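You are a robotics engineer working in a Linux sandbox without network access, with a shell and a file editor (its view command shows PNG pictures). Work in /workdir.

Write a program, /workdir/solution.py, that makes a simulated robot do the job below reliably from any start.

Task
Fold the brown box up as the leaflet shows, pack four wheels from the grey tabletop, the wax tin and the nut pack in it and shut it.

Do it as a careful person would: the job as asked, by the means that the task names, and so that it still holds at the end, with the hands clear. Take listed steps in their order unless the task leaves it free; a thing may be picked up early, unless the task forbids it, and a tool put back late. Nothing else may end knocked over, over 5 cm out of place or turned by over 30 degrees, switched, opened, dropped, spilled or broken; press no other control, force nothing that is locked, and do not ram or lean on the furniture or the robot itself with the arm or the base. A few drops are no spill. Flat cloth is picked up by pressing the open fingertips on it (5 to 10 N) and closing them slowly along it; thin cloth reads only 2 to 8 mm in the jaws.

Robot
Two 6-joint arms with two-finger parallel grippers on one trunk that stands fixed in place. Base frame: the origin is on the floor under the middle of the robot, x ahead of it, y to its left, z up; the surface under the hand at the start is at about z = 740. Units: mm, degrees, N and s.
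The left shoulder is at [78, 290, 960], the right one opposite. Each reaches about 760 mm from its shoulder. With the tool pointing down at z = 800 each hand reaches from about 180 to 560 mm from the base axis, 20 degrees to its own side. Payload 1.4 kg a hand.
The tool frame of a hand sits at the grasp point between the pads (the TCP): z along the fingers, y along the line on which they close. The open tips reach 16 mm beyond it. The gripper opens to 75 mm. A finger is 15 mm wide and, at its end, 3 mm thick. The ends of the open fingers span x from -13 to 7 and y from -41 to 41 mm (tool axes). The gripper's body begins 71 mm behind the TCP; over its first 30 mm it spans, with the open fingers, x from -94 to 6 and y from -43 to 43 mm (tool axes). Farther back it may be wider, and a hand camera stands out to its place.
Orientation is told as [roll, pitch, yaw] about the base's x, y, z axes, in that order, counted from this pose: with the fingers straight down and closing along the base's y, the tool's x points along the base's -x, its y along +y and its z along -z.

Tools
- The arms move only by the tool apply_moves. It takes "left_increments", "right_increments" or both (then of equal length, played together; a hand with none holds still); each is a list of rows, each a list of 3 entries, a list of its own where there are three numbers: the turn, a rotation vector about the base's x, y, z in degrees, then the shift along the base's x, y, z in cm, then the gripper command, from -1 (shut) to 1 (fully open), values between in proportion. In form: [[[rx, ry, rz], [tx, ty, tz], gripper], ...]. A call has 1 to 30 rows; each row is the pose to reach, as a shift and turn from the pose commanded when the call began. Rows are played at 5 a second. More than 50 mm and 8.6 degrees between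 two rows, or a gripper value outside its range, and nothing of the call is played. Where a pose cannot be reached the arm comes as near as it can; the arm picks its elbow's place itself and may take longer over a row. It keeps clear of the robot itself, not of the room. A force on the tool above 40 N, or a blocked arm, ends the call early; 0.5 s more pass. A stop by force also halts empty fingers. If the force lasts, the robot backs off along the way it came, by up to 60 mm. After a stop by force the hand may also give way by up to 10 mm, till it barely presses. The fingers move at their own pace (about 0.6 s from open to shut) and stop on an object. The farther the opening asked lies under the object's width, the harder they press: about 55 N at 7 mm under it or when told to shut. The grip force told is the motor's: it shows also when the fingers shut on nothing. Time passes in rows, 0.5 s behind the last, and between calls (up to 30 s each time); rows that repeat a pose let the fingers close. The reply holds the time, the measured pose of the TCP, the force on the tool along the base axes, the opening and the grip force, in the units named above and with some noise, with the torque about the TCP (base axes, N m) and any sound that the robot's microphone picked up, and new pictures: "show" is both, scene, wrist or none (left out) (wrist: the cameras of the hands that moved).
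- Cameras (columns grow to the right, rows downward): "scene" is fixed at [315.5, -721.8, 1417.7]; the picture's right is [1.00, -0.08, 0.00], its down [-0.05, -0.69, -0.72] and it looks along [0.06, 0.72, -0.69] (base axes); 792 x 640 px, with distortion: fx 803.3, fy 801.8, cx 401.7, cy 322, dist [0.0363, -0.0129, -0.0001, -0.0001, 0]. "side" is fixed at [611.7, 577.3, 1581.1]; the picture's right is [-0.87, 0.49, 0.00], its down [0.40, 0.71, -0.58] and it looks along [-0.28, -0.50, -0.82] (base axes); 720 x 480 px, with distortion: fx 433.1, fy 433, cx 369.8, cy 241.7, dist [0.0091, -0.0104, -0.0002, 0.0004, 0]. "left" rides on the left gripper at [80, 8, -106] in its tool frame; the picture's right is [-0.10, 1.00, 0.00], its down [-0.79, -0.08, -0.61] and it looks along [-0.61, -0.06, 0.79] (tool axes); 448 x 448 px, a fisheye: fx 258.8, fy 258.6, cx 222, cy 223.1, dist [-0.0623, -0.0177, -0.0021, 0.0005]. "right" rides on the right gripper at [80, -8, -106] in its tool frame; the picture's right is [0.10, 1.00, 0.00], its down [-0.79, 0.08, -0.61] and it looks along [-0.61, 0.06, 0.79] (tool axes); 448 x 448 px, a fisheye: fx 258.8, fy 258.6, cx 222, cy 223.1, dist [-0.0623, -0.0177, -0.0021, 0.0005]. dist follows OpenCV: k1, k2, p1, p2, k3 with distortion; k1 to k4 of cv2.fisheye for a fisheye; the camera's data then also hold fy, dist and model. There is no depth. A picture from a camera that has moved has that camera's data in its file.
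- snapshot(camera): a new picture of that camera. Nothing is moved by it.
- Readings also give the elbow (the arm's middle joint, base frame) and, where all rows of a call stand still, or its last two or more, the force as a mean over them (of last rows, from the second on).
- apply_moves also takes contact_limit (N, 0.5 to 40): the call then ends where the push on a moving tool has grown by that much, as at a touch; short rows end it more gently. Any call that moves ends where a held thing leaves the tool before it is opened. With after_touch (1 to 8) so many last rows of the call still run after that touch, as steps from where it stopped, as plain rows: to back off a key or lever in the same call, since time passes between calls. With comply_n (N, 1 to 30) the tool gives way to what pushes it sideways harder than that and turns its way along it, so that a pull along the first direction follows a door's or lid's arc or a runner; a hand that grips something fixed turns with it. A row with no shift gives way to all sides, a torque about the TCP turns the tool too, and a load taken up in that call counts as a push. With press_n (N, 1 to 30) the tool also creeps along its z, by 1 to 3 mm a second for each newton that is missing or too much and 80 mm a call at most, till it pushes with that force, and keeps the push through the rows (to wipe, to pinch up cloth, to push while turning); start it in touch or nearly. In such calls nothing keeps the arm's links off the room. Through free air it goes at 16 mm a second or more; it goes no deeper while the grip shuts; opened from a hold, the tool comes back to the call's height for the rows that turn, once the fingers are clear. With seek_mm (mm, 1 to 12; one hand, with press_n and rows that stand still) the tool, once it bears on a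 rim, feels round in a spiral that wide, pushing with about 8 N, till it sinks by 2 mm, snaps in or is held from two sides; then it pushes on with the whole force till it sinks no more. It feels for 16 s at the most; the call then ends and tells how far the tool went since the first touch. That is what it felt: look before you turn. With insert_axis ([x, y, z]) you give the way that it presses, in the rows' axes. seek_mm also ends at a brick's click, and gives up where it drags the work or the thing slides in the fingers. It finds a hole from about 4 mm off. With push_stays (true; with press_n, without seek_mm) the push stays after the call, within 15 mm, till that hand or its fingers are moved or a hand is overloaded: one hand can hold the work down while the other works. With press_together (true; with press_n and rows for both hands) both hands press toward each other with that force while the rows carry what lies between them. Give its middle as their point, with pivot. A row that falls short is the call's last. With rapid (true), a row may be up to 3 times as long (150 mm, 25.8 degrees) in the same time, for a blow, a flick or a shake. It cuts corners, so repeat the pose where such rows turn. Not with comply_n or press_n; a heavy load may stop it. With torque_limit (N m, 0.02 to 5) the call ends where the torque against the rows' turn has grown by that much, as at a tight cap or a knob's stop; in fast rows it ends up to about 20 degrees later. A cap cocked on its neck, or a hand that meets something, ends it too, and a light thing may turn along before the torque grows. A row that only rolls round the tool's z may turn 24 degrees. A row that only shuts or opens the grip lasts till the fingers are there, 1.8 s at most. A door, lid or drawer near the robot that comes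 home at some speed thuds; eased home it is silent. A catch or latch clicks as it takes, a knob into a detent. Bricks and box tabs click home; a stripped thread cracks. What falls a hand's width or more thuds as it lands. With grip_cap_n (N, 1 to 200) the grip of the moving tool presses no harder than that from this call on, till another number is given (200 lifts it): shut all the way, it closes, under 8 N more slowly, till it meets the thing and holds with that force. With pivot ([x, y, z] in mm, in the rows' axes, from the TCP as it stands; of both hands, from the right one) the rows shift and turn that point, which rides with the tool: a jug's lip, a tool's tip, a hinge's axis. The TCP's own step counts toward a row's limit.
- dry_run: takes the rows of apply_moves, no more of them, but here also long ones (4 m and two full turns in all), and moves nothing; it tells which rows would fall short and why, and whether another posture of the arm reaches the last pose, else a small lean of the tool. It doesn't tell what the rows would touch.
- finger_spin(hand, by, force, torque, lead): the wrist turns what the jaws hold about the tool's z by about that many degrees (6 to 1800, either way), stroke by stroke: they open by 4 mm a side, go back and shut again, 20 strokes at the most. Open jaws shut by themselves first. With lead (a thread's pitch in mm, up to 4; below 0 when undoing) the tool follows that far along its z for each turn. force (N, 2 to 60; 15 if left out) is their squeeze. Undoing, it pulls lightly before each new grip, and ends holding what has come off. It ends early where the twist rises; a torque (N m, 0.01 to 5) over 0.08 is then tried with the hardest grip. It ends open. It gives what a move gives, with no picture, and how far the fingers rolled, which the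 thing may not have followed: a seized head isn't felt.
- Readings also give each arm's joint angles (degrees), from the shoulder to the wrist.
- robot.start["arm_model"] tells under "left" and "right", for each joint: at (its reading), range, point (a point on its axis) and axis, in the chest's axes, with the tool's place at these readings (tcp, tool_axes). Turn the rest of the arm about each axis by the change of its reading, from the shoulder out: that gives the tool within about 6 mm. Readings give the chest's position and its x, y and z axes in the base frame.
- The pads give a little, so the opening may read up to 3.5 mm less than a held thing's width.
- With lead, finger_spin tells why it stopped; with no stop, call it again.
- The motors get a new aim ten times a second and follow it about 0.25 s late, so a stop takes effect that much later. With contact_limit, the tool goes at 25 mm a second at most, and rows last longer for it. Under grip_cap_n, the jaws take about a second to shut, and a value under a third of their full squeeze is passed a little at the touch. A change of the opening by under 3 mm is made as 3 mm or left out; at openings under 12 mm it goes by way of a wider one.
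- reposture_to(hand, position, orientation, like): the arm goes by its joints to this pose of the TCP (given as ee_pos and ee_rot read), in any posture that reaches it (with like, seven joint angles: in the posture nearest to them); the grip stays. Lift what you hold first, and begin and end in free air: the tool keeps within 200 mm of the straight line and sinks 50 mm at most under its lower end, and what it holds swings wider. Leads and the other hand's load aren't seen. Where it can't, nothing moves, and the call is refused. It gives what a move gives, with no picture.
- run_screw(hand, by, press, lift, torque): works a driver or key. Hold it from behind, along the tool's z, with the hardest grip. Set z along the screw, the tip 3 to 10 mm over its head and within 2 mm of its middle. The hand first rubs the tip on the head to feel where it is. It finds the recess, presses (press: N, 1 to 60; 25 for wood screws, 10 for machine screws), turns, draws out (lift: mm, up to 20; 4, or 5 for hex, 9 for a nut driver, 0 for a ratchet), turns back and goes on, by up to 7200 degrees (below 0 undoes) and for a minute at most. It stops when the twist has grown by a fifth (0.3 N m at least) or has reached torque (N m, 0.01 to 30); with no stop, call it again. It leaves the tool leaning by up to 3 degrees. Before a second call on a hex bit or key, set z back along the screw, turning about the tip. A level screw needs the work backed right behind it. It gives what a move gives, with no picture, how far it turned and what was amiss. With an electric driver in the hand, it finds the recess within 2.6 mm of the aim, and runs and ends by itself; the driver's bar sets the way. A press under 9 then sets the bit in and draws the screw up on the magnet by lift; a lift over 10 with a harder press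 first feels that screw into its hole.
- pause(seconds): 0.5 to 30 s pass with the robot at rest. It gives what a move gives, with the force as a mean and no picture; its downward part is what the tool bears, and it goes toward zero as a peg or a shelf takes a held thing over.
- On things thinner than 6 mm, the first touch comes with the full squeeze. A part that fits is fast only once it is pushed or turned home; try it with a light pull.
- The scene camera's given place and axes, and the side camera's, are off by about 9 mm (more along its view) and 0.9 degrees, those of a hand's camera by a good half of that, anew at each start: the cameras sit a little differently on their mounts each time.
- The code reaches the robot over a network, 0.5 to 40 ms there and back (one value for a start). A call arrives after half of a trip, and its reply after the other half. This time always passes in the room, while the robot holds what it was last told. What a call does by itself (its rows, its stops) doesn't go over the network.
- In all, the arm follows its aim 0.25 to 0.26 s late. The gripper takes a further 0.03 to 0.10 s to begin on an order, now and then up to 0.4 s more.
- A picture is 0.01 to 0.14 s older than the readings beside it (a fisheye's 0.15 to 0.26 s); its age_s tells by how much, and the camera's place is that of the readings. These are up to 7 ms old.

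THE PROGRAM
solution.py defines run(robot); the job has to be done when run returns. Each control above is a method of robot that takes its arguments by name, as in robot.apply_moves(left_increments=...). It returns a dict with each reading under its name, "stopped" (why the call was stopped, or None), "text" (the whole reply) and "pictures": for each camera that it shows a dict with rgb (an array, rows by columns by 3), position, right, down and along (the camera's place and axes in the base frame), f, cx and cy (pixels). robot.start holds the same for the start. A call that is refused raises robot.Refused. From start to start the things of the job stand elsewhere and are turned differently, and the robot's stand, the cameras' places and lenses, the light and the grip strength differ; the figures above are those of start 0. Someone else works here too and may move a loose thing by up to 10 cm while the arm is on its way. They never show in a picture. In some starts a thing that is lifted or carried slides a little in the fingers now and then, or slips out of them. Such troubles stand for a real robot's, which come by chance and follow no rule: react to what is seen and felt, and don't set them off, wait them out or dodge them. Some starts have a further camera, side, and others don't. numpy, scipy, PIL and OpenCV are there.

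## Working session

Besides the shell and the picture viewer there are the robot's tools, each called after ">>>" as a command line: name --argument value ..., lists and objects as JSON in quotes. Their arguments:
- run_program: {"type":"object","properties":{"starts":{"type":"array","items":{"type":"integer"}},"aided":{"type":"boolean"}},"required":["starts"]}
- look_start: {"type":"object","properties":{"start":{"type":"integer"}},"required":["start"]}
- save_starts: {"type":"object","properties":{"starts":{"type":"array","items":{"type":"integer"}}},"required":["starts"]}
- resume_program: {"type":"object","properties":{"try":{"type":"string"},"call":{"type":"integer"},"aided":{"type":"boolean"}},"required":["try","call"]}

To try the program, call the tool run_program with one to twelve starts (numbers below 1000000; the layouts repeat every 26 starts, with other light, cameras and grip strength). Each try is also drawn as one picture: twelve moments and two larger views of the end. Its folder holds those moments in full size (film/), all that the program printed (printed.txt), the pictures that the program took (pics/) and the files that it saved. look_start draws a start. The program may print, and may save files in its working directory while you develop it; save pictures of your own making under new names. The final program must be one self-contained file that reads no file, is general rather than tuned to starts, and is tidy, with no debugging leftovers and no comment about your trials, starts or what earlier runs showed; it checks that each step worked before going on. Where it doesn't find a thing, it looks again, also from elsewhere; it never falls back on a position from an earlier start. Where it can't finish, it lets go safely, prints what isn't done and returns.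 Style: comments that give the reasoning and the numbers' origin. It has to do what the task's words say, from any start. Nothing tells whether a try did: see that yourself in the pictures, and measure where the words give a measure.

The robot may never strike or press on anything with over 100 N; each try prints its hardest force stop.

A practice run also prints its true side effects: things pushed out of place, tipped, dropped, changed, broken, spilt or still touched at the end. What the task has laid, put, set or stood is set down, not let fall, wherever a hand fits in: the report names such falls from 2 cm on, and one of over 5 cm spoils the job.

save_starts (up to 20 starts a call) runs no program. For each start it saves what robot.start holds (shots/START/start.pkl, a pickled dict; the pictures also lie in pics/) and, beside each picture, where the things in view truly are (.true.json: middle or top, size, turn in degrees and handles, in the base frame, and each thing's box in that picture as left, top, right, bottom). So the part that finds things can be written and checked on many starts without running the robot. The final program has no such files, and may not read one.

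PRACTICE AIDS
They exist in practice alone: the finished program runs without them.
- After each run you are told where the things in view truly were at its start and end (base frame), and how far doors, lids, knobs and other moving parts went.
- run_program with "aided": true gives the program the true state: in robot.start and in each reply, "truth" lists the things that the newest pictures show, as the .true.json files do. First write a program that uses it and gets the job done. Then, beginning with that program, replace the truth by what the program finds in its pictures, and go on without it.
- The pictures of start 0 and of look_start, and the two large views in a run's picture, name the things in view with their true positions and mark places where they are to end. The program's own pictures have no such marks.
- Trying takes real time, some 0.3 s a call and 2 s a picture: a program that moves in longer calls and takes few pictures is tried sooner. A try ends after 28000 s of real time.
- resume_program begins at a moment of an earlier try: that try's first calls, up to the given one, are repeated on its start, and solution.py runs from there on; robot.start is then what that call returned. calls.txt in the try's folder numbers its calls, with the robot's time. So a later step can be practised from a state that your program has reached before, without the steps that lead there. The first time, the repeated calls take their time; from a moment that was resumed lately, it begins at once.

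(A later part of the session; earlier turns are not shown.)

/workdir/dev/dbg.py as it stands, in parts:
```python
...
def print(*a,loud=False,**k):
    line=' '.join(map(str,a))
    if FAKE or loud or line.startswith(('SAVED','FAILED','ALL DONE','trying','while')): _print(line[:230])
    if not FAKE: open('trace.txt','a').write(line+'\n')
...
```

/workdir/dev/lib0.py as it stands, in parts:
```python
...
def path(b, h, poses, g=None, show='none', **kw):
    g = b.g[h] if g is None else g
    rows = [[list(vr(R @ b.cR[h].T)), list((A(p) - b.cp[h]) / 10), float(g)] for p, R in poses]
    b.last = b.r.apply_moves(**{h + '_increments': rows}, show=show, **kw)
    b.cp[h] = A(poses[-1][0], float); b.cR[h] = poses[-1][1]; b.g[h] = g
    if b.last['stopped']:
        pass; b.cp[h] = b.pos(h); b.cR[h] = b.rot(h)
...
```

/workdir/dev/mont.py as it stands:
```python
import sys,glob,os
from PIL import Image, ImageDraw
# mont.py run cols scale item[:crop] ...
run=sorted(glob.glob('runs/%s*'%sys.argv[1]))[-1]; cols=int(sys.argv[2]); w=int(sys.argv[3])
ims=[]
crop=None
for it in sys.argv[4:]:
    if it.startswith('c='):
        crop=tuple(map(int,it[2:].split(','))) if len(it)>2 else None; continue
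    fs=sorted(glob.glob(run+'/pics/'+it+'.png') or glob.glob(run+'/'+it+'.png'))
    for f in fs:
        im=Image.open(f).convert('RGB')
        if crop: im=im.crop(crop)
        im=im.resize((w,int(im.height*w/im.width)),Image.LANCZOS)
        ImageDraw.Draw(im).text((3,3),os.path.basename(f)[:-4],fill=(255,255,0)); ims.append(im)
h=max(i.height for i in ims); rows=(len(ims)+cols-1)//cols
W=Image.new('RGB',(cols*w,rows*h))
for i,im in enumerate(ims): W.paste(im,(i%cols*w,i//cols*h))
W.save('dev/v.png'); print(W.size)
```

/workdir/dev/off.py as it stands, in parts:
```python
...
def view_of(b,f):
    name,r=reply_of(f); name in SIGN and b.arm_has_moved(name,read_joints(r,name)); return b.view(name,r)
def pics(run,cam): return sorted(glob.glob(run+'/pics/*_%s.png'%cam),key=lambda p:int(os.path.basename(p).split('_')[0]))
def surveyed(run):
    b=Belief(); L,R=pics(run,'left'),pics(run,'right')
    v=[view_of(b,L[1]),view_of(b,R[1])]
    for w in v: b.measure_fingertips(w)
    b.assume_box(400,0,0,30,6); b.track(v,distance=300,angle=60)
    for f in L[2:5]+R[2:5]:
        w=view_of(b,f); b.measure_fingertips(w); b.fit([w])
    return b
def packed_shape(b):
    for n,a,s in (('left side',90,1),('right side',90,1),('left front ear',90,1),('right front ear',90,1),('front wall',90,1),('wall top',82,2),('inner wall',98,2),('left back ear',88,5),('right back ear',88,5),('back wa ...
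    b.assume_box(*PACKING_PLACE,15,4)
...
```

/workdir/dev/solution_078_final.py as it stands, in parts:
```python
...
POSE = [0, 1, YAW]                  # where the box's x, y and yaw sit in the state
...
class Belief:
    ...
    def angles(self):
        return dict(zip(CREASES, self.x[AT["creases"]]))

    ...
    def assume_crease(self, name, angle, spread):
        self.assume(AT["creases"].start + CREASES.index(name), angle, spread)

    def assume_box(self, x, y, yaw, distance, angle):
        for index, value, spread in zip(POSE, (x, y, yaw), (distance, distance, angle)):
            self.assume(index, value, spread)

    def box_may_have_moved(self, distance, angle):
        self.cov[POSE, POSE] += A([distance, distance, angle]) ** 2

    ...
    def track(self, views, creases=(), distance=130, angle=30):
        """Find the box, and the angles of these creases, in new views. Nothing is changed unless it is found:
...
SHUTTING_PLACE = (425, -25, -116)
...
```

```bash
cd /workdir; for s in 5021 4012; do echo "#### $s"; sed -n '/== 16/,$p' runs/080_start$s/trace.txt | sed -E 's/ (feR|feL|beR|beL|F|T|I)=[-0-9]+//g' | cut -c1-190; done
```

```text
#### 5021
== 16 shut the lid (real 2297)
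  75 shut_lid:1930 l -83,-45,65 d 0,-1,-0 F 0,-3,1 w30 box=425,-33,741,-117,0 sR=89 fl=69 sL=89
  76 shut_lid:1930 l -83,-45,49 d -0,-2,3 F 0,-1,3 w30 box=425,-33,741,-117,0 sR=89 fl=69 sL=89
  77 shut_lid:1930 l -83,-45,52 d -2,-2,-5 F -0,1,17 w30 box=425,-33,741,-117,0 sR=89 fl=69 sL=89
  78 shut_lid:1933 r 192,55,63 d 0,-2,-0 F 2,3,-3 w0 box=425,-33,741,-117,0 L=3 wL=90 fl=69 sR=89 B=34
  79 shut_lid:1934 r 82,55,126 d -4,1,5 F 3,-5,0 w0 box=425,-33,741,-117,0 L=9 wL=90 fl=69 sR=89 B=87
  80 shut_lid:1937 r 64,55,124 d -3,1,2 F 4,-3,1 w0 box=425,-33,741,-117,0 L=16 wL=90 fl=69 sR=89 B=90
  81 shut_lid:1937 r 45,55,117 d 1,-1,-3 F 5,-3,2 w0 box=425,-33,741,-117,0 L=30 wL=90 fl=69 sR=89 B=90
  82 shut_lid:1937 r 34,55,110 d 1,-1,-3 F 4,-2,2 w0 box=425,-33,741,-117,0 L=39 wL=90 fl=69 B=91
  83 shut_lid:1937 r 27,55,103 d 2,-1,-3 F 5,-2,1 w0 box=425,-33,741,-117,0 L=48 wL=90 fl=69 B=91
  84 shut_lid:1937 r 20,55,94 d 2,-1,-2 F 5,-4,2 w0 box=425,-33,741,-117,0 L=55 wL=90 fl=69 sL=89 B=90
  85 shut_lid:1937 r 15,55,87 d 2,-1,-2 F 5,-5,3 w0 box=425,-33,741,-117,0 L=62 fl=69 wL=90 sL=89 B=90
  86 shut_lid:1938 l -83,-45,53 d 1,-3,-3 F -2,1,18 w30 box=425,-33,741,-117,0 L=58 fl=95 wL=90 wR=91 B=90
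  87 shut_lid:1939 r 10,55,73 d 7,-0,9 F 7,-4,8 w0 box=425,-33,741,-116,0 fl=104 L=64 wL=90 sL=89 B=90
  88 shut_lid:1939 r 10,55,73 d 4,-0,5 F 5,-0,9 w0 box=425,-33,741,-116,0 fl=108 L=68 wL=90 sL=89 B=90
  89 shut_lid:1939 r 10,55,73 d 1,-1,-4 F 3,-1,4 w0 box=425,-33,741,-116,0 fl=106 L=77 wL=90 sL=89 B=90
  90 shut_lid:1940 r 8,55,66 d 4,-0,-13 F 1,2,3 w0 box=425,-33,741,-116,0 L=92 fl=88 wL=90 sL=89 B=87
  91 shut_lid:1941 l -83,-45,53 d -9,-2,-10 F 0,-3,18 w30 box=425,-33,741,-116,0 L=92 fl=87 wL=90 sL=89 B=87
  92 shut_lid:1942 l -108,-45,65 d -1,-2,-4 F 2,-4,0 w30 box=425,-33,741,-116,0 L=93 wL=90 sL=89 fl=87 B=87
  93 shut_lid:1943 l -131,-45,98 d -0,-2,-2 F 0,0,-1 w30 box=425,-33,741,-116,0 L=93 wL=90 sL=89 B=88
  94 shut_lid:1943 l -163,-229,220 d -1,-2,1 F -2,4,1 w75 box=425,-33,741,-116,0 L=93 wL=90 sL=89 B=88 fl=87
  95 shut_lid:1944 r 7,55,53 d 7,-1,-5 F 4,-2,14 w0 box=425,-33,741,-116,0 L=94 wL=90 sL=90 B=88 fl=86
  96 shut_lid:1946 r 31,60,107 d -0,-1,-3 F -3,4,-1 w0 box=425,-33,741,-116,0 L=94 wL=90 sL=90 B=88 fl=86
  97 shut_lid:1946 r 377,33,220 d -0,-1,1 F -1,4,1 w75 box=425,-33,741,-116,0 sR=90 wR=91 fl=86 L=94 B=87
  97 look_at:1108 l 64,-0,78 d -0,-2,-2 F -0,1,1 w75 box=425,-33,741,-116,0 L=94 wR=91 sR=90 fl=86 B=88 sL=90
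  97 observe:1126 l -163,-229,220 d -0,-0,-0 F -1,5,2 w75 
  97 look_at:1108 r 64,-0,78 d -1,3,3 F -2,1,2 w75 box=425,-33,741,-116,0 B=88 L=94 wR=91 sR=90 fl=86 sL=90
  97 observe:1126 r 377,33,220 d 1,-0,-1 F -0,2,3 w75 
  98 OBS 425,-27,-116 -> 425,-26,-116 err [-0.4  7.1  0.2] 100%/87/92 B=89/88 L=90/94 fl=88/86
ALL DONE 1418.9
#### 4012
== 16 shut the lid (real 2233)
  81 shut_lid:1930 l -83,-45,65 d 2,-3,1 F -1,2,0 w30 box=435,-34,741,-117,0 sR=89 fl=70 sL=89
  82 shut_lid:1930 l -83,-45,49 d 1,-4,1 F 1,-4,2 w30 box=435,-34,741,-117,0 sR=89 fl=70 sL=89
  83 shut_lid:1930 l -83,-45,52 d -1,-4,-8 F 1,3,16 w30 box=435,-34,741,-117,0 sR=89 fl=70 sL=89
  84 shut_lid:1933 r 192,55,63 d 1,0,-3 F 2,3,-2 w0 box=435,-34,741,-117,0 L=2 wL=90 fl=70 sR=89 B=35
  85 shut_lid:1934 r 83,55,126 d -5,2,3 F 2,-1,0 w0 box=435,-34,741,-117,0 L=8 wL=90 fl=70 sR=89 B=87
  86 shut_lid:1937 r 64,55,124 d -3,2,2 F 3,-3,0 w0 box=435,-34,742,-117,0 L=15 wL=90 fl=70 sR=89 B=91
  87 shut_lid:1937 r 45,55,117 d 1,1,-3 F 4,-3,2 w0 box=435,-34,741,-117,0 L=28 wL=90 fl=70 sR=89 B=91
  88 shut_lid:1937 r 34,55,110 d 1,1,-2 F 7,-4,3 w0 box=435,-34,741,-117,0 L=38 wL=90 fl=70 sR=89 B=91
  89 shut_lid:1937 r 27,55,103 d 1,1,-2 F 5,-4,2 w0 box=435,-34,741,-117,0 L=46 wL=90 fl=70 wR=91 B=91
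  90 shut_lid:1937 r 20,55,94 d 1,1,-1 F 5,-2,2 w0 box=435,-34,741,-117,0 L=54 wL=90 fl=70 sL=89 B=91
  91 shut_lid:1937 r 15,55,87 d 0,0,-1 F 1,1,2 w0 box=435,-34,741,-117,0 L=61 fl=70 wL=90 sL=89 B=91
  92 shut_lid:1938 l -83,-45,53 d 2,-5,-6 F -0,1,16 w30 box=435,-33,741,-117,0 L=57 wL=90 fl=94 wR=91 sL=89 sR=89 B=91
  93 shut_lid:1939 r 10,55,73 d 5,1,7 F 7,-2,9 w0 box=435,-33,741,-117,0 fl=105 L=64 wL=90 sL=89 wR=91 B=91 sR=89
  94 shut_lid:1939 r 10,55,73 d 1,1,-0 F 6,-2,8 w0 box=435,-33,741,-117,0 fl=112 L=71 wL=90 sL=89 wR=91 B=91 sR=89
  95 shut_lid:1940 r 8,55,66 d 2,2,0 F 5,-4,8 w0 box=435,-33,741,-117,0 fl=110 L=76 wL=90 sL=89 wR=91 B=90 sR=89
  96 shut_lid:1941 l -83,-45,53 d -8,-3,-13 F 1,-5,19 w30 box=435,-33,741,-117,0 fl=89 L=90 wL=90 sL=89 B=87 wR=91 sR=89
  97 shut_lid:1942 l -108,-45,65 d -1,-2,-4 F 2,-4,-0 w30 box=435,-33,741,-117,0 L=90 wL=90 fl=89 sL=89 B=87 wR=91 sR=89
  98 shut_lid:1943 l -131,-45,98 d -0,-2,-2 F 2,-2,-2 w30 box=435,-33,741,-117,0 L=90 wL=90 sL=89 B=87 fl=89 wR=91 sR=89
  99 shut_lid:1943 l -163,-227,220 d 0,-1,-0 F -1,4,1 w75 box=435,-33,741,-117,0 L=90 wL=90 sL=89 B=87 fl=89 wR=91 sR=89
  100 shut_lid:1944 r 6,55,53 d 6,1,-7 F 4,-1,14 w0 box=435,-33,741,-117,0 L=95 wL=90 sL=90 B=88 fl=85 wR=91
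  101 shut_lid:1946 r 31,60,107 d 1,-1,-1 F 0,-2,-1 w0 box=435,-33,741,-117,0 L=95 wL=90 sL=90 B=88 fl=85 wR=91
  102 shut_lid:1946 r 377,35,220 d 2,-1,1 F -1,3,2 w75 box=435,-33,741,-117,0 sR=90 wR=91 fl=85 L=95 B=88 wL=90 sL=90
  102 look_at:1108 l 64,-0,78 d -0,-2,-1 F 0,-1,1 w75 box=435,-33,741,-117,0 L=95 wR=91 sR=90 fl=85 B=88 sL=90
  102 observe:1126 l -163,-227,220 d 1,1,0 F -0,5,2 w75 
  102 look_at:1108 r 64,-0,78 d 1,2,1 F -1,2,2 w75 box=435,-33,741,-117,0 B=88 L=95 sR=90 wR=91 fl=85 sL=90
  102 observe:1126 r 377,35,220 d 2,1,-3 F -1,0,2 w75 
  103 OBS 422,-26,-116 -> 423,-25,-116 err [-11.8   8.2   1.2] 100%/84 B=90/88 L=88/95 fl=80/85/90
ALL DONE 1424.4
```

```bash
cd /workdir; for s in 5031; do echo "#### $s"; sed -n '/== 6/,/== 7/p' runs/080_start$s/trace.txt | sed -E 's/ (beR|beL|B|L|wR|wL|fl)=[-0-9]+//g' | cut -c1-200; done
```

```text
#### 5031
== 6 fold and lock the front wall (real 738)
  7 take_side:1579 r 15,-126,75 d 1,-3,-0 F -4,-1,1 w36 
  7 take_side:1581 r 15,-116,26 d -1,-3,-0 F 0,-1,2 w36 
  7 take_side:1582 r 15,-116,26 d -2,-1,-1 F 1,-0,2 w2 
  7 relax:1480 r 13,-117,25 d -3,-0,0 F 3,0,-0 w2 
  7 hold_for_f:1753 r 13,-111,25 d -0,-1,0 F -3,-3,-0 w2 
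  7 carry_box:1514 r -42,-96,25 d -2,-1,-0 F 3,-0,-2 w2 
  7 look_at:1108 l 0,0,0 d -5,1,-4 F 0,-0,1 w73 box=415,-80,743,-50,1 sR=91 feR=90 feL=90
  7 observe:1126 l -312,79,221 d -3,-1,-1 F -1,-1,-1 w73 
  8 OBS 430,-70,-50 -> 429,-74,-50 err [13.9  6.4  0.5] 84% sR=88/91
  8 tip_box:1533 r 15,-108,47 d 2,1,-2 F -2,-2,1 w2 
  8 raise_fron:1762 l -200,25,17 d -0,2,-2 F -0,1,4 w0 
  8 raise_fron:1763 l -155,25,14 d -5,2,-5 F -3,-0,3 w0 
  8 raise_fron:1765 r 10,-108,25 d 3,-2,-3 F 3,0,2 w2 
  8 raise_fron:1766 l -149,25,21 d 0,3,4 F -4,1,-3 w0 
  8 raise_fron:1767 l -80,25,78 d 6,-0,5 F -3,1,2 w43 
  9 roll_front:1790 r 5,-108,26 d 4,-1,-4 F 0,1,1 w2 box=420,-85,742,-52,0 sR=88 I=5 T=6 F=88 feL=90 feR=90
  10 roll_front:1791 l -70,25,85 d -2,-1,-4 F -8,-1,3 w48 box=420,-86,741,-52,0 sR=88 T=13 I=10 F=91 feL=93 feR=99 sL=81
  11 roll_front:1791 l -62,25,84 d -3,-1,-5 F -8,1,4 w53 box=420,-86,741,-53,0 sR=88 T=22 I=12 F=91 feL=96 feR=110 sL=81
  12 roll_front:1791 l -54,25,80 d -4,-2,-6 F -7,1,5 w53 box=420,-86,741,-53,0 sR=88 T=35 I=12 F=91 feL=96 feR=110 sL=81
  13 roll_front:1791 l -54,25,80 d -4,-1,-6 F -5,0,4 w53 box=420,-86,741,-53,0 sR=88 T=35 I=12 F=91 feL=96 feR=110 sL=81
  14 roll_front:1791 l -54,25,80 d -4,-2,-6 F -3,1,3 w53 box=420,-86,741,-53,0 sR=88 T=35 I=12 F=91 feL=96 feR=110 sL=81
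  15 roll_front:1791 l -54,25,80 d -4,-2,-5 F -2,-0,2 w53 box=420,-86,741,-53,0 sR=88 T=35 I=12 F=91 feL=96 feR=110 sL=81
  16 roll_front:1791 l -47,25,75 d -8,-1,-5 F -7,0,7 w56 box=420,-86,741,-53,0 sR=88 T=44 I=12 F=91 feL=97 feR=111 sL=81
  17 roll_front:1791 l -47,25,75 d -6,-1,-6 F -5,-0,4 w56 box=420,-86,741,-53,0 sR=88 T=48 I=12 F=91 feL=98 feR=111 sL=81
  18 roll_front:1791 l -47,25,75 d -6,-1,-7 F -4,-0,4 w56 box=420,-86,741,-53,0 sR=88 T=49 I=12 F=91 feL=98 feR=111 sL=81
  19 roll_front:1791 l -47,25,75 d -6,0,-6 F -2,-0,3 w56 box=420,-86,741,-53,0 sR=88 T=49 I=11 F=91 feL=98 feR=111 sL=81
  20 roll_front:1793 l -43,25,67 d -9,-2,-7 F -5,1,7 w56 box=420,-86,741,-53,0 sR=88 T=58 I=14 F=91 feL=99 feR=112 sL=83
  21 roll_front:1793 l -43,25,67 d -8,-2,-6 F -8,0,7 w56 box=420,-86,741,-53,0 sR=88 T=59 I=14 F=91 feL=99 feR=111 sL=83
  22 roll_front:1793 l -43,25,67 d -8,-2,-5 F -5,-1,5 w56 box=420,-86,741,-53,0 sR=88 T=59 I=12 F=91 feL=99 feR=111 sL=83
  23 roll_front:1793 l -41,25,59 d -1,-0,4 F -7,0,5 w52 box=420,-86,741,-53,0 sR=88 T=62 I=13 F=91 feL=100 feR=109 sL=84
  24 roll_front:1793 l -40,25,50 d 1,-0,6 F -7,-0,6 w49 box=420,-86,741,-53,0 sR=88 T=64 I=21 F=91 feL=99 feR=107 sL=84
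  25 roll_front:1793 l -41,25,42 d -1,-1,7 F -7,1,9 w44 box=420,-86,741,-53,0 sR=88 T=63 I=32 F=91 feL=99 feR=104 sL=85
  26 roll_front:1793 l -41,25,42 d -2,-1,5 F -9,-0,12 w44 box=420,-86,741,-53,0 sR=88 T=64 I=34 F=91 feL=99 feR=102 sL=86
  27 roll_front:1793 l -44,25,34 d -3,-1,-1 F -6,-0,7 w39 box=420,-86,741,-53,0 sR=88 T=74 I=46 F=91 feL=95 feR=95 sL=88
  28 roll_front:1796 l -83,25,24 d -3,-1,-4 F -5,1,8 w36 box=420,-86,741,-53,0 sR=88 I=53 T=84 F=91 feL=93 feR=93 sL=89
  29 roll_front:1796 l -83,25,19 d -2,-0,-5 F -9,0,6 w31 box=421,-87,741,-53,0 sR=89 I=65 F=90 T=84 feL=92 feR=91 sL=89
  30 roll_front:1799 l -83,25,20 d -3,-0,-5 F -6,2,2 w23 box=421,-87,741,-53,0 sR=89 I=70 F=89 T=90 feL=90 feR=90 sL=89
  31 roll_front:1799 l -83,25,20 d -1,0,-5 F -2,2,2 w18 box=421,-87,741,-53,0 sR=89 I=86 F=90 T=79 feL=91 feR=90 sL=89
  32 roll_front:1799 l -83,25,20 d -2,0,-4 F -5,2,-1 w12 box=421,-87,742,-53,0 sR=89 I=106 F=90 T=70 feL=90 feR=90 sL=88
  33 roll_front:1799 l -83,25,20 d -3,-2,-8 F -10,-3,2 w12 box=421,-87,741,-53,0 sR=89 I=107 F=90 T=69 feL=90 feR=90 sL=88
  34 roll_front:1799 l -83,25,20 d -2,-2,-7 F 1,-0,-1 w8 box=421,-87,741,-53,0 sR=88 I=111 F=90 T=69 feL=90 feR=90 sL=88
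  34 relax:1480 l -85,23,13 d -2,-2,-0 F 3,3,2 w8 
  35 roll_front:1803 r 5,-108,26 d 3,2,1 F 0,0,-1 w30 box=421,-86,742,-52,0 sR=88 I=111 F=90 T=69 feL=90 feR=90 sL=88
  36 roll_front:1803 r 22,-108,73 d 3,1,1 F -2,1,-2 w30 box=421,-86,742,-52,0 I=111 F=90 T=69 feL=90 sR=88 feR=90 sL=88
  37 roll_front:1803 r 143,-299,222 d 1,-1,0 F 0,2,0 w75 box=421,-86,742,-52,0 I=111 F=90 T=69 feL=90 feR=90 sL=88 sR=88
  37 look_at:1108 r 0,0,0 d 1,1,2 F 0,1,1 w75 box=421,-86,742,-52,0 I=111 F=90 T=69 feL=90 sL=88 sR=88
  37 observe:1126 r 143,-299,222 d -2,-1,-1 F -1,0,-2 w75 
  38 OBS 432,-80,-51 -> 434,-79,-52 err [13.4  7.4  0.3] 100% T=80/69 I=100/111
  39 lock_front:1813 l -86,19,13 d -2,-3,-0 F -3,-0,1 w9 box=422,-86,742,-52,0 I=111 F=90 T=69 feL=90 sL=88 sR=88
  40 lock_front:1814 r -79,-90,65 d -2,-1,-2 F 0,-1,2 w0 box=422,-86,742,-52,0 I=111 F=90 T=69 feL=90 sR=88 sL=88
  41 lock_front:1814 r -78,-90,49 d -1,-0,5 F 0,-1,6 w0 box=422,-86,742,-52,0 I=111 F=90 T=69 feL=90 sR=88 sL=88
  42 lock_front:1814 r -78,-90,52 d 2,-7,-3 F -0,1,22 w0 box=422,-86,742,-52,0 I=108 F=90 T=72 feL=90 sR=88 sL=88
  43 lock_front:1816 r -79,-90,53 d 3,-7,-3 F 0,1,23 w0 box=422,-86,742,-52,0 I=108 F=90 T=72 feL=90 sR=88 sL=88
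  44 lock_front:1817 l -86,19,13 d -2,-2,-2 F -2,-2,1 w14 box=422,-86,742,-52,0 I=97 F=90 T=82 feL=90 sR=89 sL=89 heard: click, click
  45 lock_front:1820 l -86,19,13 d -0,-3,1 F -2,-1,-0 w30 box=422,-86,742,-52,0 I=97 F=90 T=82 feL=90 sR=89 sL=89
  46 lock_front:1820 l -86,41,64 d 1,-1,-3 F -0,-0,-2 w30 box=422,-86,742,-52,0 T=82 feL=90 I=97 F=90 sR=89 sL=89
  47 lock_front:1822 l -81,45,67 d 2,0,-1 F 5,3,-2 w10 box=422,-86,742,-52,0 T=82 feL=90 I=97 F=90 sR=89 sL=89
  48 lock_front:1823 l -81,45,50 d 1,-2,2 F -0,1,2 w0 box=422,-86,742,-52,0 T=82 feL=90 I=97 F=90 sR=89 sL=89
  49 lock_front:1824 l -81,45,53 d -1,-0,-8 F -0,-0,24 w0 box=422,-86,742,-52,0 T=93 feL=90 I=86 F=90 sR=90 sL=90
  50 lock_front:1825 l -81,61,90 d -0,-4,-3 F -2,-1,-1 w0 box=422,-86,742,-52,0 T=93 feL=90 sR=90 I=86 F=90 sL=90
  51 lock_front:1825 l -324,72,221 d 3,-1,0 F 4,3,1 w75 box=422,-86,742,-52,0 T=93 sR=90 F=89 I=86 feL=90 sL=90
  52 lock_front:1826 r -79,-95,83 d -1,-0,1 F -1,1,-2 w0 box=422,-86,742,-52,0 T=93 sR=90 F=89 I=86 feL=90 sL=90
  53 lock_front:1826 r 147,-300,222 d 0,0,2 F 3,1,0 w75 box=422,-86,742,-52,0 T=93 sR=90 feL=90 F=89 I=86 sL=90
  53 look_at:1108 l -54,0,25 d -3,3,-3 F -3,-0,-1 w75 box=422,-86,742,-52,0 T=93 F=89 I=86 sR=90 sL=90
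  53 observe:1126 l -324,72,221 d -1,-1,2 F 3,1,0 w75 
  53 look_at:1108 r -54,0,25 d 2,-1,-3 F 1,-3,-2 w75 box=422,-86,742,-52,0 T=93 sR=90 I=86 F=89 sL=90
  53 observe:1126 r 147,-300,222 d -2,1,-2 F 2,3,1 w75 
  54 OBS 434,-79,-52 -> 435,-79,-51 err [12.7  6.5  0.9] 100% F=89/89 T=81/93 I=100/86
== 7 fold the right back ear in (real 1072)
```

```bash
cd /workdir; cat > dev/t_wing2.py <<'E'
exec(open('dev/off.py').read())
run='runs/079_start5021'
b=surveyed(run); packed_shape(b)
num=lambda p:int(os.path.basename(p).split('_')[0])
b.assume_box(*SHUTTING_PLACE,15,4)
for k in (5,4,3,2,1):
    n=num(pics(run,'scene')[-k])
    views=[view_of(b,f) for f in glob.glob(run+'/pics/*.png') if n<=num(f)<=n+5]
    if k<5:
        for nm,a in (('back wall',52),('lid',50),('lid flap',20)): b.assume_crease(nm,a,10)
    b.box_may_have_moved(8,3)
    ok=b.track(views); ok=b.track(views,('lid flap','left lid wing','right lid wing'))
    an=b.angles()
    print(n,ok,np.round(b.x[POSE]),{k:round(an[k]) for k in ('back wall','lid','left lid wing','right lid wing','lid flap','left side','right side','left back ear','right back ear')})
E
python3 dev/t_wing2.py; python3 - <<'E'
import re
for run in ('079_start5021','079_start5019','078_start4012','079_start5023'):
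    L=[l.split() for l in open('/workdir/runs/%s/calls.txt'%run) if l[0].isdigit()]
    snaps=[i for i,l in enumerate(L) if l[3]=='snapshot']
    print(run,[(L[i][0],round(float(L[i][1])-float(L[i-1][1]),1)) for i in range(len(L)-(124 if '5021' in run else 65 if '4012' in run else 32),len(L)-(60 if '5021' in run else 4))])
E
python3 dev/mont.py 079_start5031 3 600 278_right 455_right 627_right 277_side 454_side 626_side
```

```text
623 True [ 424.  -27. -116.] {'back wall': 33, 'lid': 3, 'left lid wing': 88, 'right lid wing': 90, 'lid flap': 68, 'left side': 88, 'right side': 87, 'left back ear': 87, 'right back ear': 90}
653 True [ 427.  -23. -115.] {'back wall': 50, 'lid': 53, 'left lid wing': 88, 'right lid wing': 93, 'lid flap': 38, 'left side': 88, 'right side': 87, 'left back ear': 88, 'right back ear': 90}
683 True [ 430.  -16. -114.] {'back wall': 52, 'lid': 56, 'left lid wing': 88, 'right lid wing': 93, 'lid flap': 14, 'left side': 88, 'right side': 87, 'left back ear': 88, 'right back ear': 89}
713 True [ 446.   -5. -106.] {'back wall': 53, 'lid': 55, 'left lid wing': 90, 'right lid wing': 86, 'lid flap': 6, 'left side': 88, 'right side': 87, 'left back ear': 89, 'right back ear': 89}
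745 True [456.  15. -97.] {'back wall': 53, 'lid': 54, 'left lid wing': 91, 'right lid wing': 88, 'lid flap': 5, 'left side': 88, 'right side': 88, 'left back ear': 89, 'right back ear': 90}
079_start5021 [('580', 3.7), ('581', 3.3), ('582', 4.6), ('583', 1.4), ('584', 1.3), ('585', 4.2), ('586', 3.1), ('587', 1.0), ('588', 0.9), ('589', 1.0), ('590', 0.8), ('591', 0.7), ('592', 0.8), ('593', 2.1), ('594', 1.0), ('595', 0.7), ('596', 0.7), ('597', 0.8), ('598', 0.7), ('599', 1.8), ('600', 1.3), ('601', 1.2), ('602', 2.9), ('603', 6.0), ('604', 1.7), ('605', 2.8), ('606', 0.0), ('607', 0.1), ('608', 3.8), ('609', 3.3), ('610', 3.4), ('611', 3.0), ('612', 6.5), ('613', 1.4), ('614', 1.3), ('615', 3.4), ('616', 3.1), ('617', 0.8), ('618', 0.7), ('619', 0.7), ('620', 0.8), ('621', 0.7), ('622', 0.8), ('623', 2.1), ('624', 1.0), ('625', 0.8), ('626', 0.7), ('627', 0.8), ('628', 0.9), ('629', 1.8), ('630', 1.4), ('631', 1.2), ('632', 3.1), ('633', 5.9), ('634', 1.8), ('635', 2.7), ('636', 0.1), ('637', 0.0), ('638', 3.9), ('639', 3.3), ('640', 4.6), ('641', 4.2), ('642', 6.5), ('643', 1.4)]
079_start5019 [('563', 2.6), ('564', 2.4), ('565', 3.6), ('566', 3.3), ('567', 4.5), ('568', 1.3), ('569', 1.4), ('570', 4.1), ('571', 3.2), ('572', 0.9), ('573', 0.9), ('574', 1.0), ('575', 0.7), ('576', 0.8), ('577', 0.8), ('578', 2.1), ('579', 0.9), ('580', 0.8), ('581', 0.7), ('582', 1.7), ('583', 1.4), ('584', 1.1), ('585', 3.0), ('586', 5.9), ('587', 1.7), ('588', 3.0), ('589', 0.0), ('590', 0.1)]
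078_start4012 [('558', 3.9), ('559', 2.0), ('560', 1.3), ('561', 2.9), ('562', 0.1), ('563', 0.0), ('564', 2.6), ('565', 2.3), ('566', 3.6), ('567', 3.4), ('568', 4.3), ('569', 1.4), ('570', 1.3), ('571', 4.1), ('572', 3.2), ('573', 0.9), ('574', 0.9), ('575', 0.9), ('576', 0.8), ('577', 0.8), ('578', 0.7), ('579', 2.1), ('580', 0.9), ('581', 0.8), ('582', 0.7), ('583', 0.7), ('584', 0.7), ('585', 1.8), ('586', 1.3), ('587', 1.1), ('588', 2.9), ('589', 6.0), ('590', 1.7), ('591', 2.9), ('592', 0.0), ('593', 0.1), ('594', 3.8), ('595', 3.3), ('596', 3.4), ('597', 2.9), ('598', 6.3), ('599', 1.3), ('600', 1.3), ('601', 3.4), ('602', 3.1), ('603', 0.7), ('604', 0.7), ('605', 0.8), ('606', 2.1), ('607', 0.9), ('608', 0.9), ('609', 0.8), ('610', 1.7), ('611', 1.3), ('612', 1.1), ('613', 3.2), ('614', 5.9), ('615', 1.7), ('616', 2.8), ('617', 0.0), ('618', 0.0)]
079_start5023 [('574', 2.6), ('575', 2.4), ('576', 3.6), ('577', 3.4), ('578', 4.5), ('579', 1.3), ('580', 1.4), ('581', 4.2), ('582', 3.2), ('583', 0.9), ('584', 1.0), ('585', 1.0), ('586', 0.7), ('587', 0.7), ('588', 0.8), ('589', 2.1), ('590', 1.0), ('591', 0.8), ('592', 0.7), ('593', 1.7), ('594', 1.4), ('595', 1.1), ('596', 3.0), ('597', 5.9), ('598', 1.7), ('599', 2.8), ('600', 0.0), ('601', 0.1)]
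(1800, 1200)
```

View /workdir/dev/v.png

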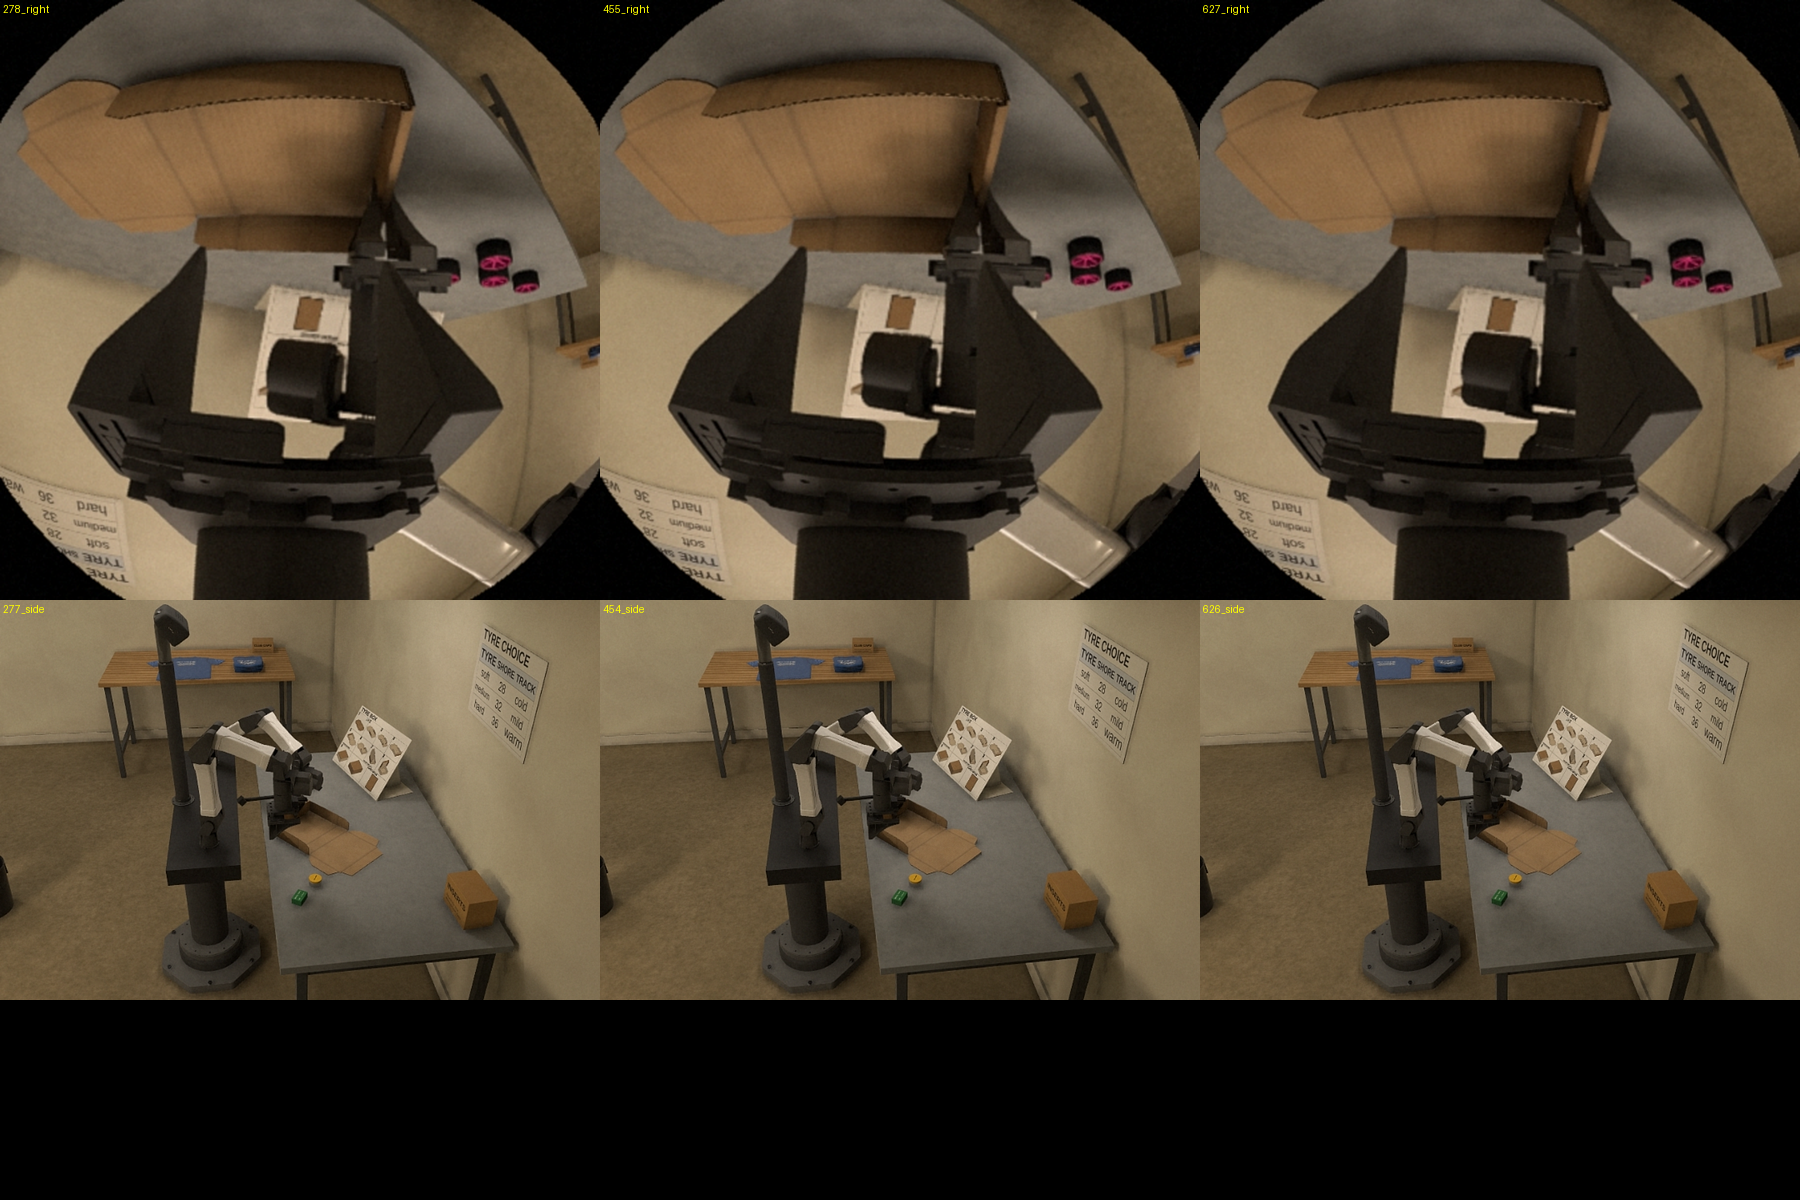

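```bash
cd /workdir; python3 - <<'E'
import re,glob
for run in sorted(glob.glob('runs/066*')+glob.glob('runs/064*')+glob.glob('runs/073*')+glob.glob('runs/07[89]*')):
    L=[l.split() for l in open(run+'/calls.txt') if l[0].isdigit()]
    t=[float(l[1]) for l in L]; d=[0]+[b-a for a,b in zip(t,t[1:])]
    out=[]
    for i in range(len(L)-140,len(L)-4):
        if i>20 and 5.6<d[i]<6.3 and 1.4<d[i+1]<2.1 and L[i+3][3]=='snapshot' and 2.5<d[i-1]<3.6:
            j=i-5; n=0
            while d[j]<1.6: j-=1; n+=1
            k=j-1; m=0
            while d[k]<1.6: k-=1; m+=1
            out.append((m,n-1))
    print(run[5:],out,end=' | ')
E
echo; sed -n 1,173p src/c_move.py
```

```text
064_start104 [(6, 4)] | 064_start106 [(6, 1)] | 064_start108 [(6, 1)] | 064_start110 [(6, 1)] | 064_start111 [(6, 1)] | 064_start113 [(6, 1)] | 064_start117 [(6, 1)] | 064_start120 [(6, 1)] | 064_start121 [(6, 1)] | 064_start123 [(6, 1)] | 064_start125 [(6, 1)] | 064_start126 [(6, 1)] | 066_start1041 [(6, 1)] | 066_start1043 [(6, 1)] | 066_start1045 [(6, 1)] | 066_start1048 [(6, 1)] | 066_start1050 [(6, 1)] | 066_start1051 [(6, 2)] | 066_start1052 [(6, 1)] | 066_start1054 [] | 066_start1055 [(6, 1)] | 066_start1058 [(6, 1)] | 066_start1060 [(6, 1), (4, 1), (4, 1), (4, 1)] | 066_start1063 [(6, 1)] | 073_start1064 [(6, 2)] | 073_start1065 [(6, 2)] | 073_start1080 [(6, 2)] | 073_start1086 [(6, 4)] | 073_start2002 [(6, 2)] | 073_start2005 [(6, 3)] | 073_start2007 [(6, 2)] | 073_start2011 [(6, 4), (6, 4)] | 073_start2015 [(6, 2)] | 073_start2019 [(6, 2)] | 073_start2020 [(6, 3)] | 073_start2025 [(6, 4)] | 078_start4004 [(6, 2)] | 078_start4006 [(6, 2)] | 078_start4008 [(6, 4)] | 078_start4010 [(6, 2)] | 078_start4012 [(6, 4), (3, 2)] | 078_start4014 [(6, 2)] | 078_start4016 [(6, 2)] | 078_start4018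 [(6, 2)] | 078_start4020 [(6, 2)] | 078_start4022 [(6, 2)] | 078_start4024 [(6, 3)] | 078_start4026 [(6, 2)] | 079_start5019 [(6, 2)] | 079_start5021 [(6, 4), (6, 4), (6, 4), (8, 4)] | 079_start5023 [(6, 2)] | 079_start5025 [(6, 3)] | 079_start5027 [(6, 3)] | 079_start5029 [(6, 2)] | 079_start5031 [] | 079_start5033 [(6, 2)] | 079_start5035 [(6, 2)] | 079_start5037 [(6, 3)] | 079_start5039 [(6, 4)] | 079_start5041 [(6, 3)] | 


# ---------------------------------------------------------------- moving the hands

def grip_command(opening):
    return float(np.clip(opening / 37.5 - 1, -1, 1))


class Aim:
    """Where a hand is truly to be: a point of the tool at a place, pushing with a force (N) there."""

    def __init__(self, place, rot, opening, point=(0, 0, 0), push=(0, 0, 0)):
        self.place, self.rot, self.opening = A(place, float), rot, opening
        self.point, self.push = A(point, float), A(push, float)

    @property
    def tcp(self):
        return self.place - self.rot @ self.point

    @property
    def balls(self):
        balls = hand_spheres(self.opening)
        return np.c_[balls[:, :3] @ self.rot.T + self.tcp, balls[:, 3]]

    @property
    def lowest(self):
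        return (self.balls[:, 2] - self.balls[:, 3]).min()

    def but(self, shift=(0, 0, 0), **changes):
        """The same aim, shifted or with some fields changed."""
        fields = dict(place=self.place + shift, rot=self.rot, opening=self.opening, point=self.point, push=self.push)
        return Aim(**{**fields, **changes})

    def turned(self, vector, centre):
        swing = turn(vector)
        return self.but(place=centre + swing @ (self.place - centre), rot=swing @ self.rot)

    def toward(self, goal, share):
        start = self.tcp + self.rot @ goal.point
        return Aim(start + share * (goal.place - start), turn(share * turn_vector(goal.rot @ self.rot.T)) @ self.rot,
                   self.opening + share * (goal.opening - self.opening), goal.point, self.push + share * (goal.push - self.push))


class Arm:
    """Turns true aims into commands: undoes the reading error, and leads by friction and by the push wanted."""

    def __init__(self, hand, belief, reply):
        self.hand, self.belief = hand, belief
        self.restart(reply, reply[hand + "_opening"])

    def restart(self, reply, opening):
        """At the start and after a stop the robot's command is where the arm stands."""
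        self.command = read_pose(reply, self.hand)
        self.joints, self.lead = read_joints(reply, self.hand), np.zeros(6)
        self.aim = Aim(*self.true_pose(reply), opening)

    def true_pose(self, reply):
        joints = inverse(self.hand, *read_pose(reply, self.hand))
        joints = read_joints(reply, self.hand) if joints is None else joints
        return forward(self.hand, joints + self.belief.joint_error(self.hand))[:2]

    def joints_for(self, aim):
        joints = inverse(self.hand, aim.tcp, aim.rot)
        if joint_margin(joints) < -6:       # the readings may be off by that much, so a little beyond the range may do
            raise Unfinished(f"the {self.hand} hand does not reach {aim.tcp.round()}")
        return joints - self.belief.joint_error(self.hand)

    def force_for(self, miss):
        """The push that it takes to move the aim's point so much farther against the joints' give."""
        _, _, pivots, axes = forward(self.hand, self.joints)
        levers = np.cross(axes, self.aim.place - pivots)
        return np.linalg.solve(levers.T @ (levers / JOINT_STIFFNESS[:, None]) / 1000, miss)

    def command_for(self, aim, joints):
        """Each joint is led by its friction in the way that it moves, and by its give under the push."""
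        self.lead = np.clip(self.lead + 4 * (joints - self.joints), -JOINT_LAG, JOINT_LAG)
        self.joints, self.aim = joints, aim
        _, _, pivots, axes = forward(self.hand, joints + self.belief.joint_error(self.hand))
        torques = rows_dot(np.cross(aim.place - pivots, aim.push), axes) / 1000
        wanted = joints + self.lead + np.degrees(torques / JOINT_STIFFNESS)
        return *forward(self.hand, np.clip(wanted, JOINT_RANGE[:, 0], JOINT_RANGE[:, 1]))[:2], aim.opening


class Hands:
    """Plays paths of aims on the robot, and keeps its newest reply."""

    def __init__(self, robot, belief):
        self.robot, self.belief, self.reply, self.trouble = robot, belief, robot.start, None
        self.arms = {hand: Arm(hand, belief, self.reply) for hand in SIGN}
        self.stopped, self.clicks = set(), 0

    def aim(self, hand):
        return self.arms[hand].aim

    def place(self, hand, point=(0, 0, 0)):
        """Where that point of the tool truly is now."""
        tcp, rot = self.arms[hand].true_pose(self.reply)
        return tcp + rot @ A(point, float)

    def move(self, paths, speed=60, rest=0, show="none", **options):
        """Take each hand through its aims, in step, at up to speed mm/s. Returns whether nothing stopped them."""
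        aims = {hand: [self.aim(hand)] for hand in paths}
        for k in range(max(map(len, paths.values()))):
            legs = {hand: (aims[hand][-1], path[min(k, len(path) - 1)]) for hand, path in paths.items()}
            count = int(np.ceil(max(self.rows_needed(*leg, speed) for leg in legs.values())))
            for hand, (start, goal) in legs.items():
                aims[hand] += [start.toward(goal, i / count) for i in range(1, count + 1)]
        joints = {hand: [self.arms[hand].joints_for(aim) for aim in aims[hand][1:]] for hand in paths}      # all must be in reach
        rows = {hand: list(map(self.arms[hand].command_for, aims[hand][1:], joints[hand])) for hand in paths}
        return self.play({hand: rows[hand] + rows[hand][-1:] * rest for hand in paths}, show, options)

    @staticmethod
    def rows_needed(start, goal, speed):
        """At five rows a second; a row adds at most 5 N, 7 degrees and the 25 mm that the jaws manage in that time."""
        return max(1, np.linalg.norm(goal.tcp - start.tcp) / (speed / 5), np.linalg.norm(goal.push - start.push) / 5,
                   np.linalg.norm(turn_vector(goal.rot @ start.rot.T)) / min(7, speed / 10), abs(goal.opening - start.opening) / 25)

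    def play(self, rows, show, options):
        """Send the rows, split so that no step passes 50 mm or 8.6 degrees and no call has over 30."""
        fine, last = {hand: [] for hand in rows}, {hand: self.arms[hand].command for hand in rows}
        for k in range(len(next(iter(rows.values())))):
            steps = {hand: (rows[hand][k][0] - last[hand][0], turn_vector(rows[hand][k][1] @ last[hand][1].T)) for hand in rows}
            parts = 1 + int(max(max(np.linalg.norm(shift) / 45, np.linalg.norm(swing) / 8) for shift, swing in steps.values()))
            for hand, (shift, swing) in steps.items():
                fine[hand] += [(last[hand][0] + shift * i / parts, turn(swing * i / parts) @ last[hand][1], rows[hand][k][2])
                               for i in range(1, parts + 1)]
                last[hand] = rows[hand][k]
        total = len(next(iter(fine.values())))
        for first in range(0, total, 30):
            call = {}
            for hand in fine:
                tcp, rot = self.arms[hand].command
                call[hand + "_increments"] = [[turn_vector(r @ rot.T).tolist(), ((p - tcp) / 10).tolist(), grip_command(opening)]
                                              for p, r, opening in fine[hand][first:first + 30]]
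                self.arms[hand].command = fine[hand][first:first + 30][-1][:2]
            self.trouble = self.send(**call, show=show if first + 30 >= total else "none", **options)
            if self.trouble:
                self.stopped = set(SIGN)
                for hand, arm in self.arms.items():
                    arm.restart(self.reply, fine[hand][first][2] if hand in fine else arm.aim.opening)
                return False
        return True

    def send(self, **call):
        """Returns why the call ended early, if it did."""
        try:
            self.reply = self.robot.apply_moves(**call)
        except self.robot.Refused as refusal:
            return f"it was refused ({refusal})"
        self.clicks += str(self.reply.get("heard")).count("click")
        return self.reply["stopped"] or "; ".join(line for line in self.reply["text"].splitlines() if "out of reach" in line)

    def restate(self, hand):
        """Rows count from the robot's command, which after a stop is known only roughly. A move by the joints,
        in free air and to where the hand is meant to be anyway, sets it exactly. If refused, it waits for next time."""
        if hand in self.stopped:
            tcp, rot = self.arms[hand].command
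            angles = Rotation.from_matrix(rot @ DOWN.T).as_euler("xyz", degrees=True)
            with suppress(self.robot.Refused):
                self.reply = self.robot.reposture_to(hand=hand, position=tcp.tolist(), orientation=angles.tolist(),
                                                     like=self.reply[hand + "_joint angles"])
                self.stopped.remove(hand)

    def look(self, names):
        """New views from these cameras, taken at rest."""
        views = []
        for name in names:
            if name not in self.reply["pictures"]:
                self.reply = {**self.reply, "pictures": {**self.reply["pictures"], **self.robot.snapshot(camera=name)["pictures"]}}
            if name in SIGN:
                self.belief.arm_has_moved(name, read_joints(self.reply, name))
            views.append(self.belief.view(name, self.reply))
        return views
```

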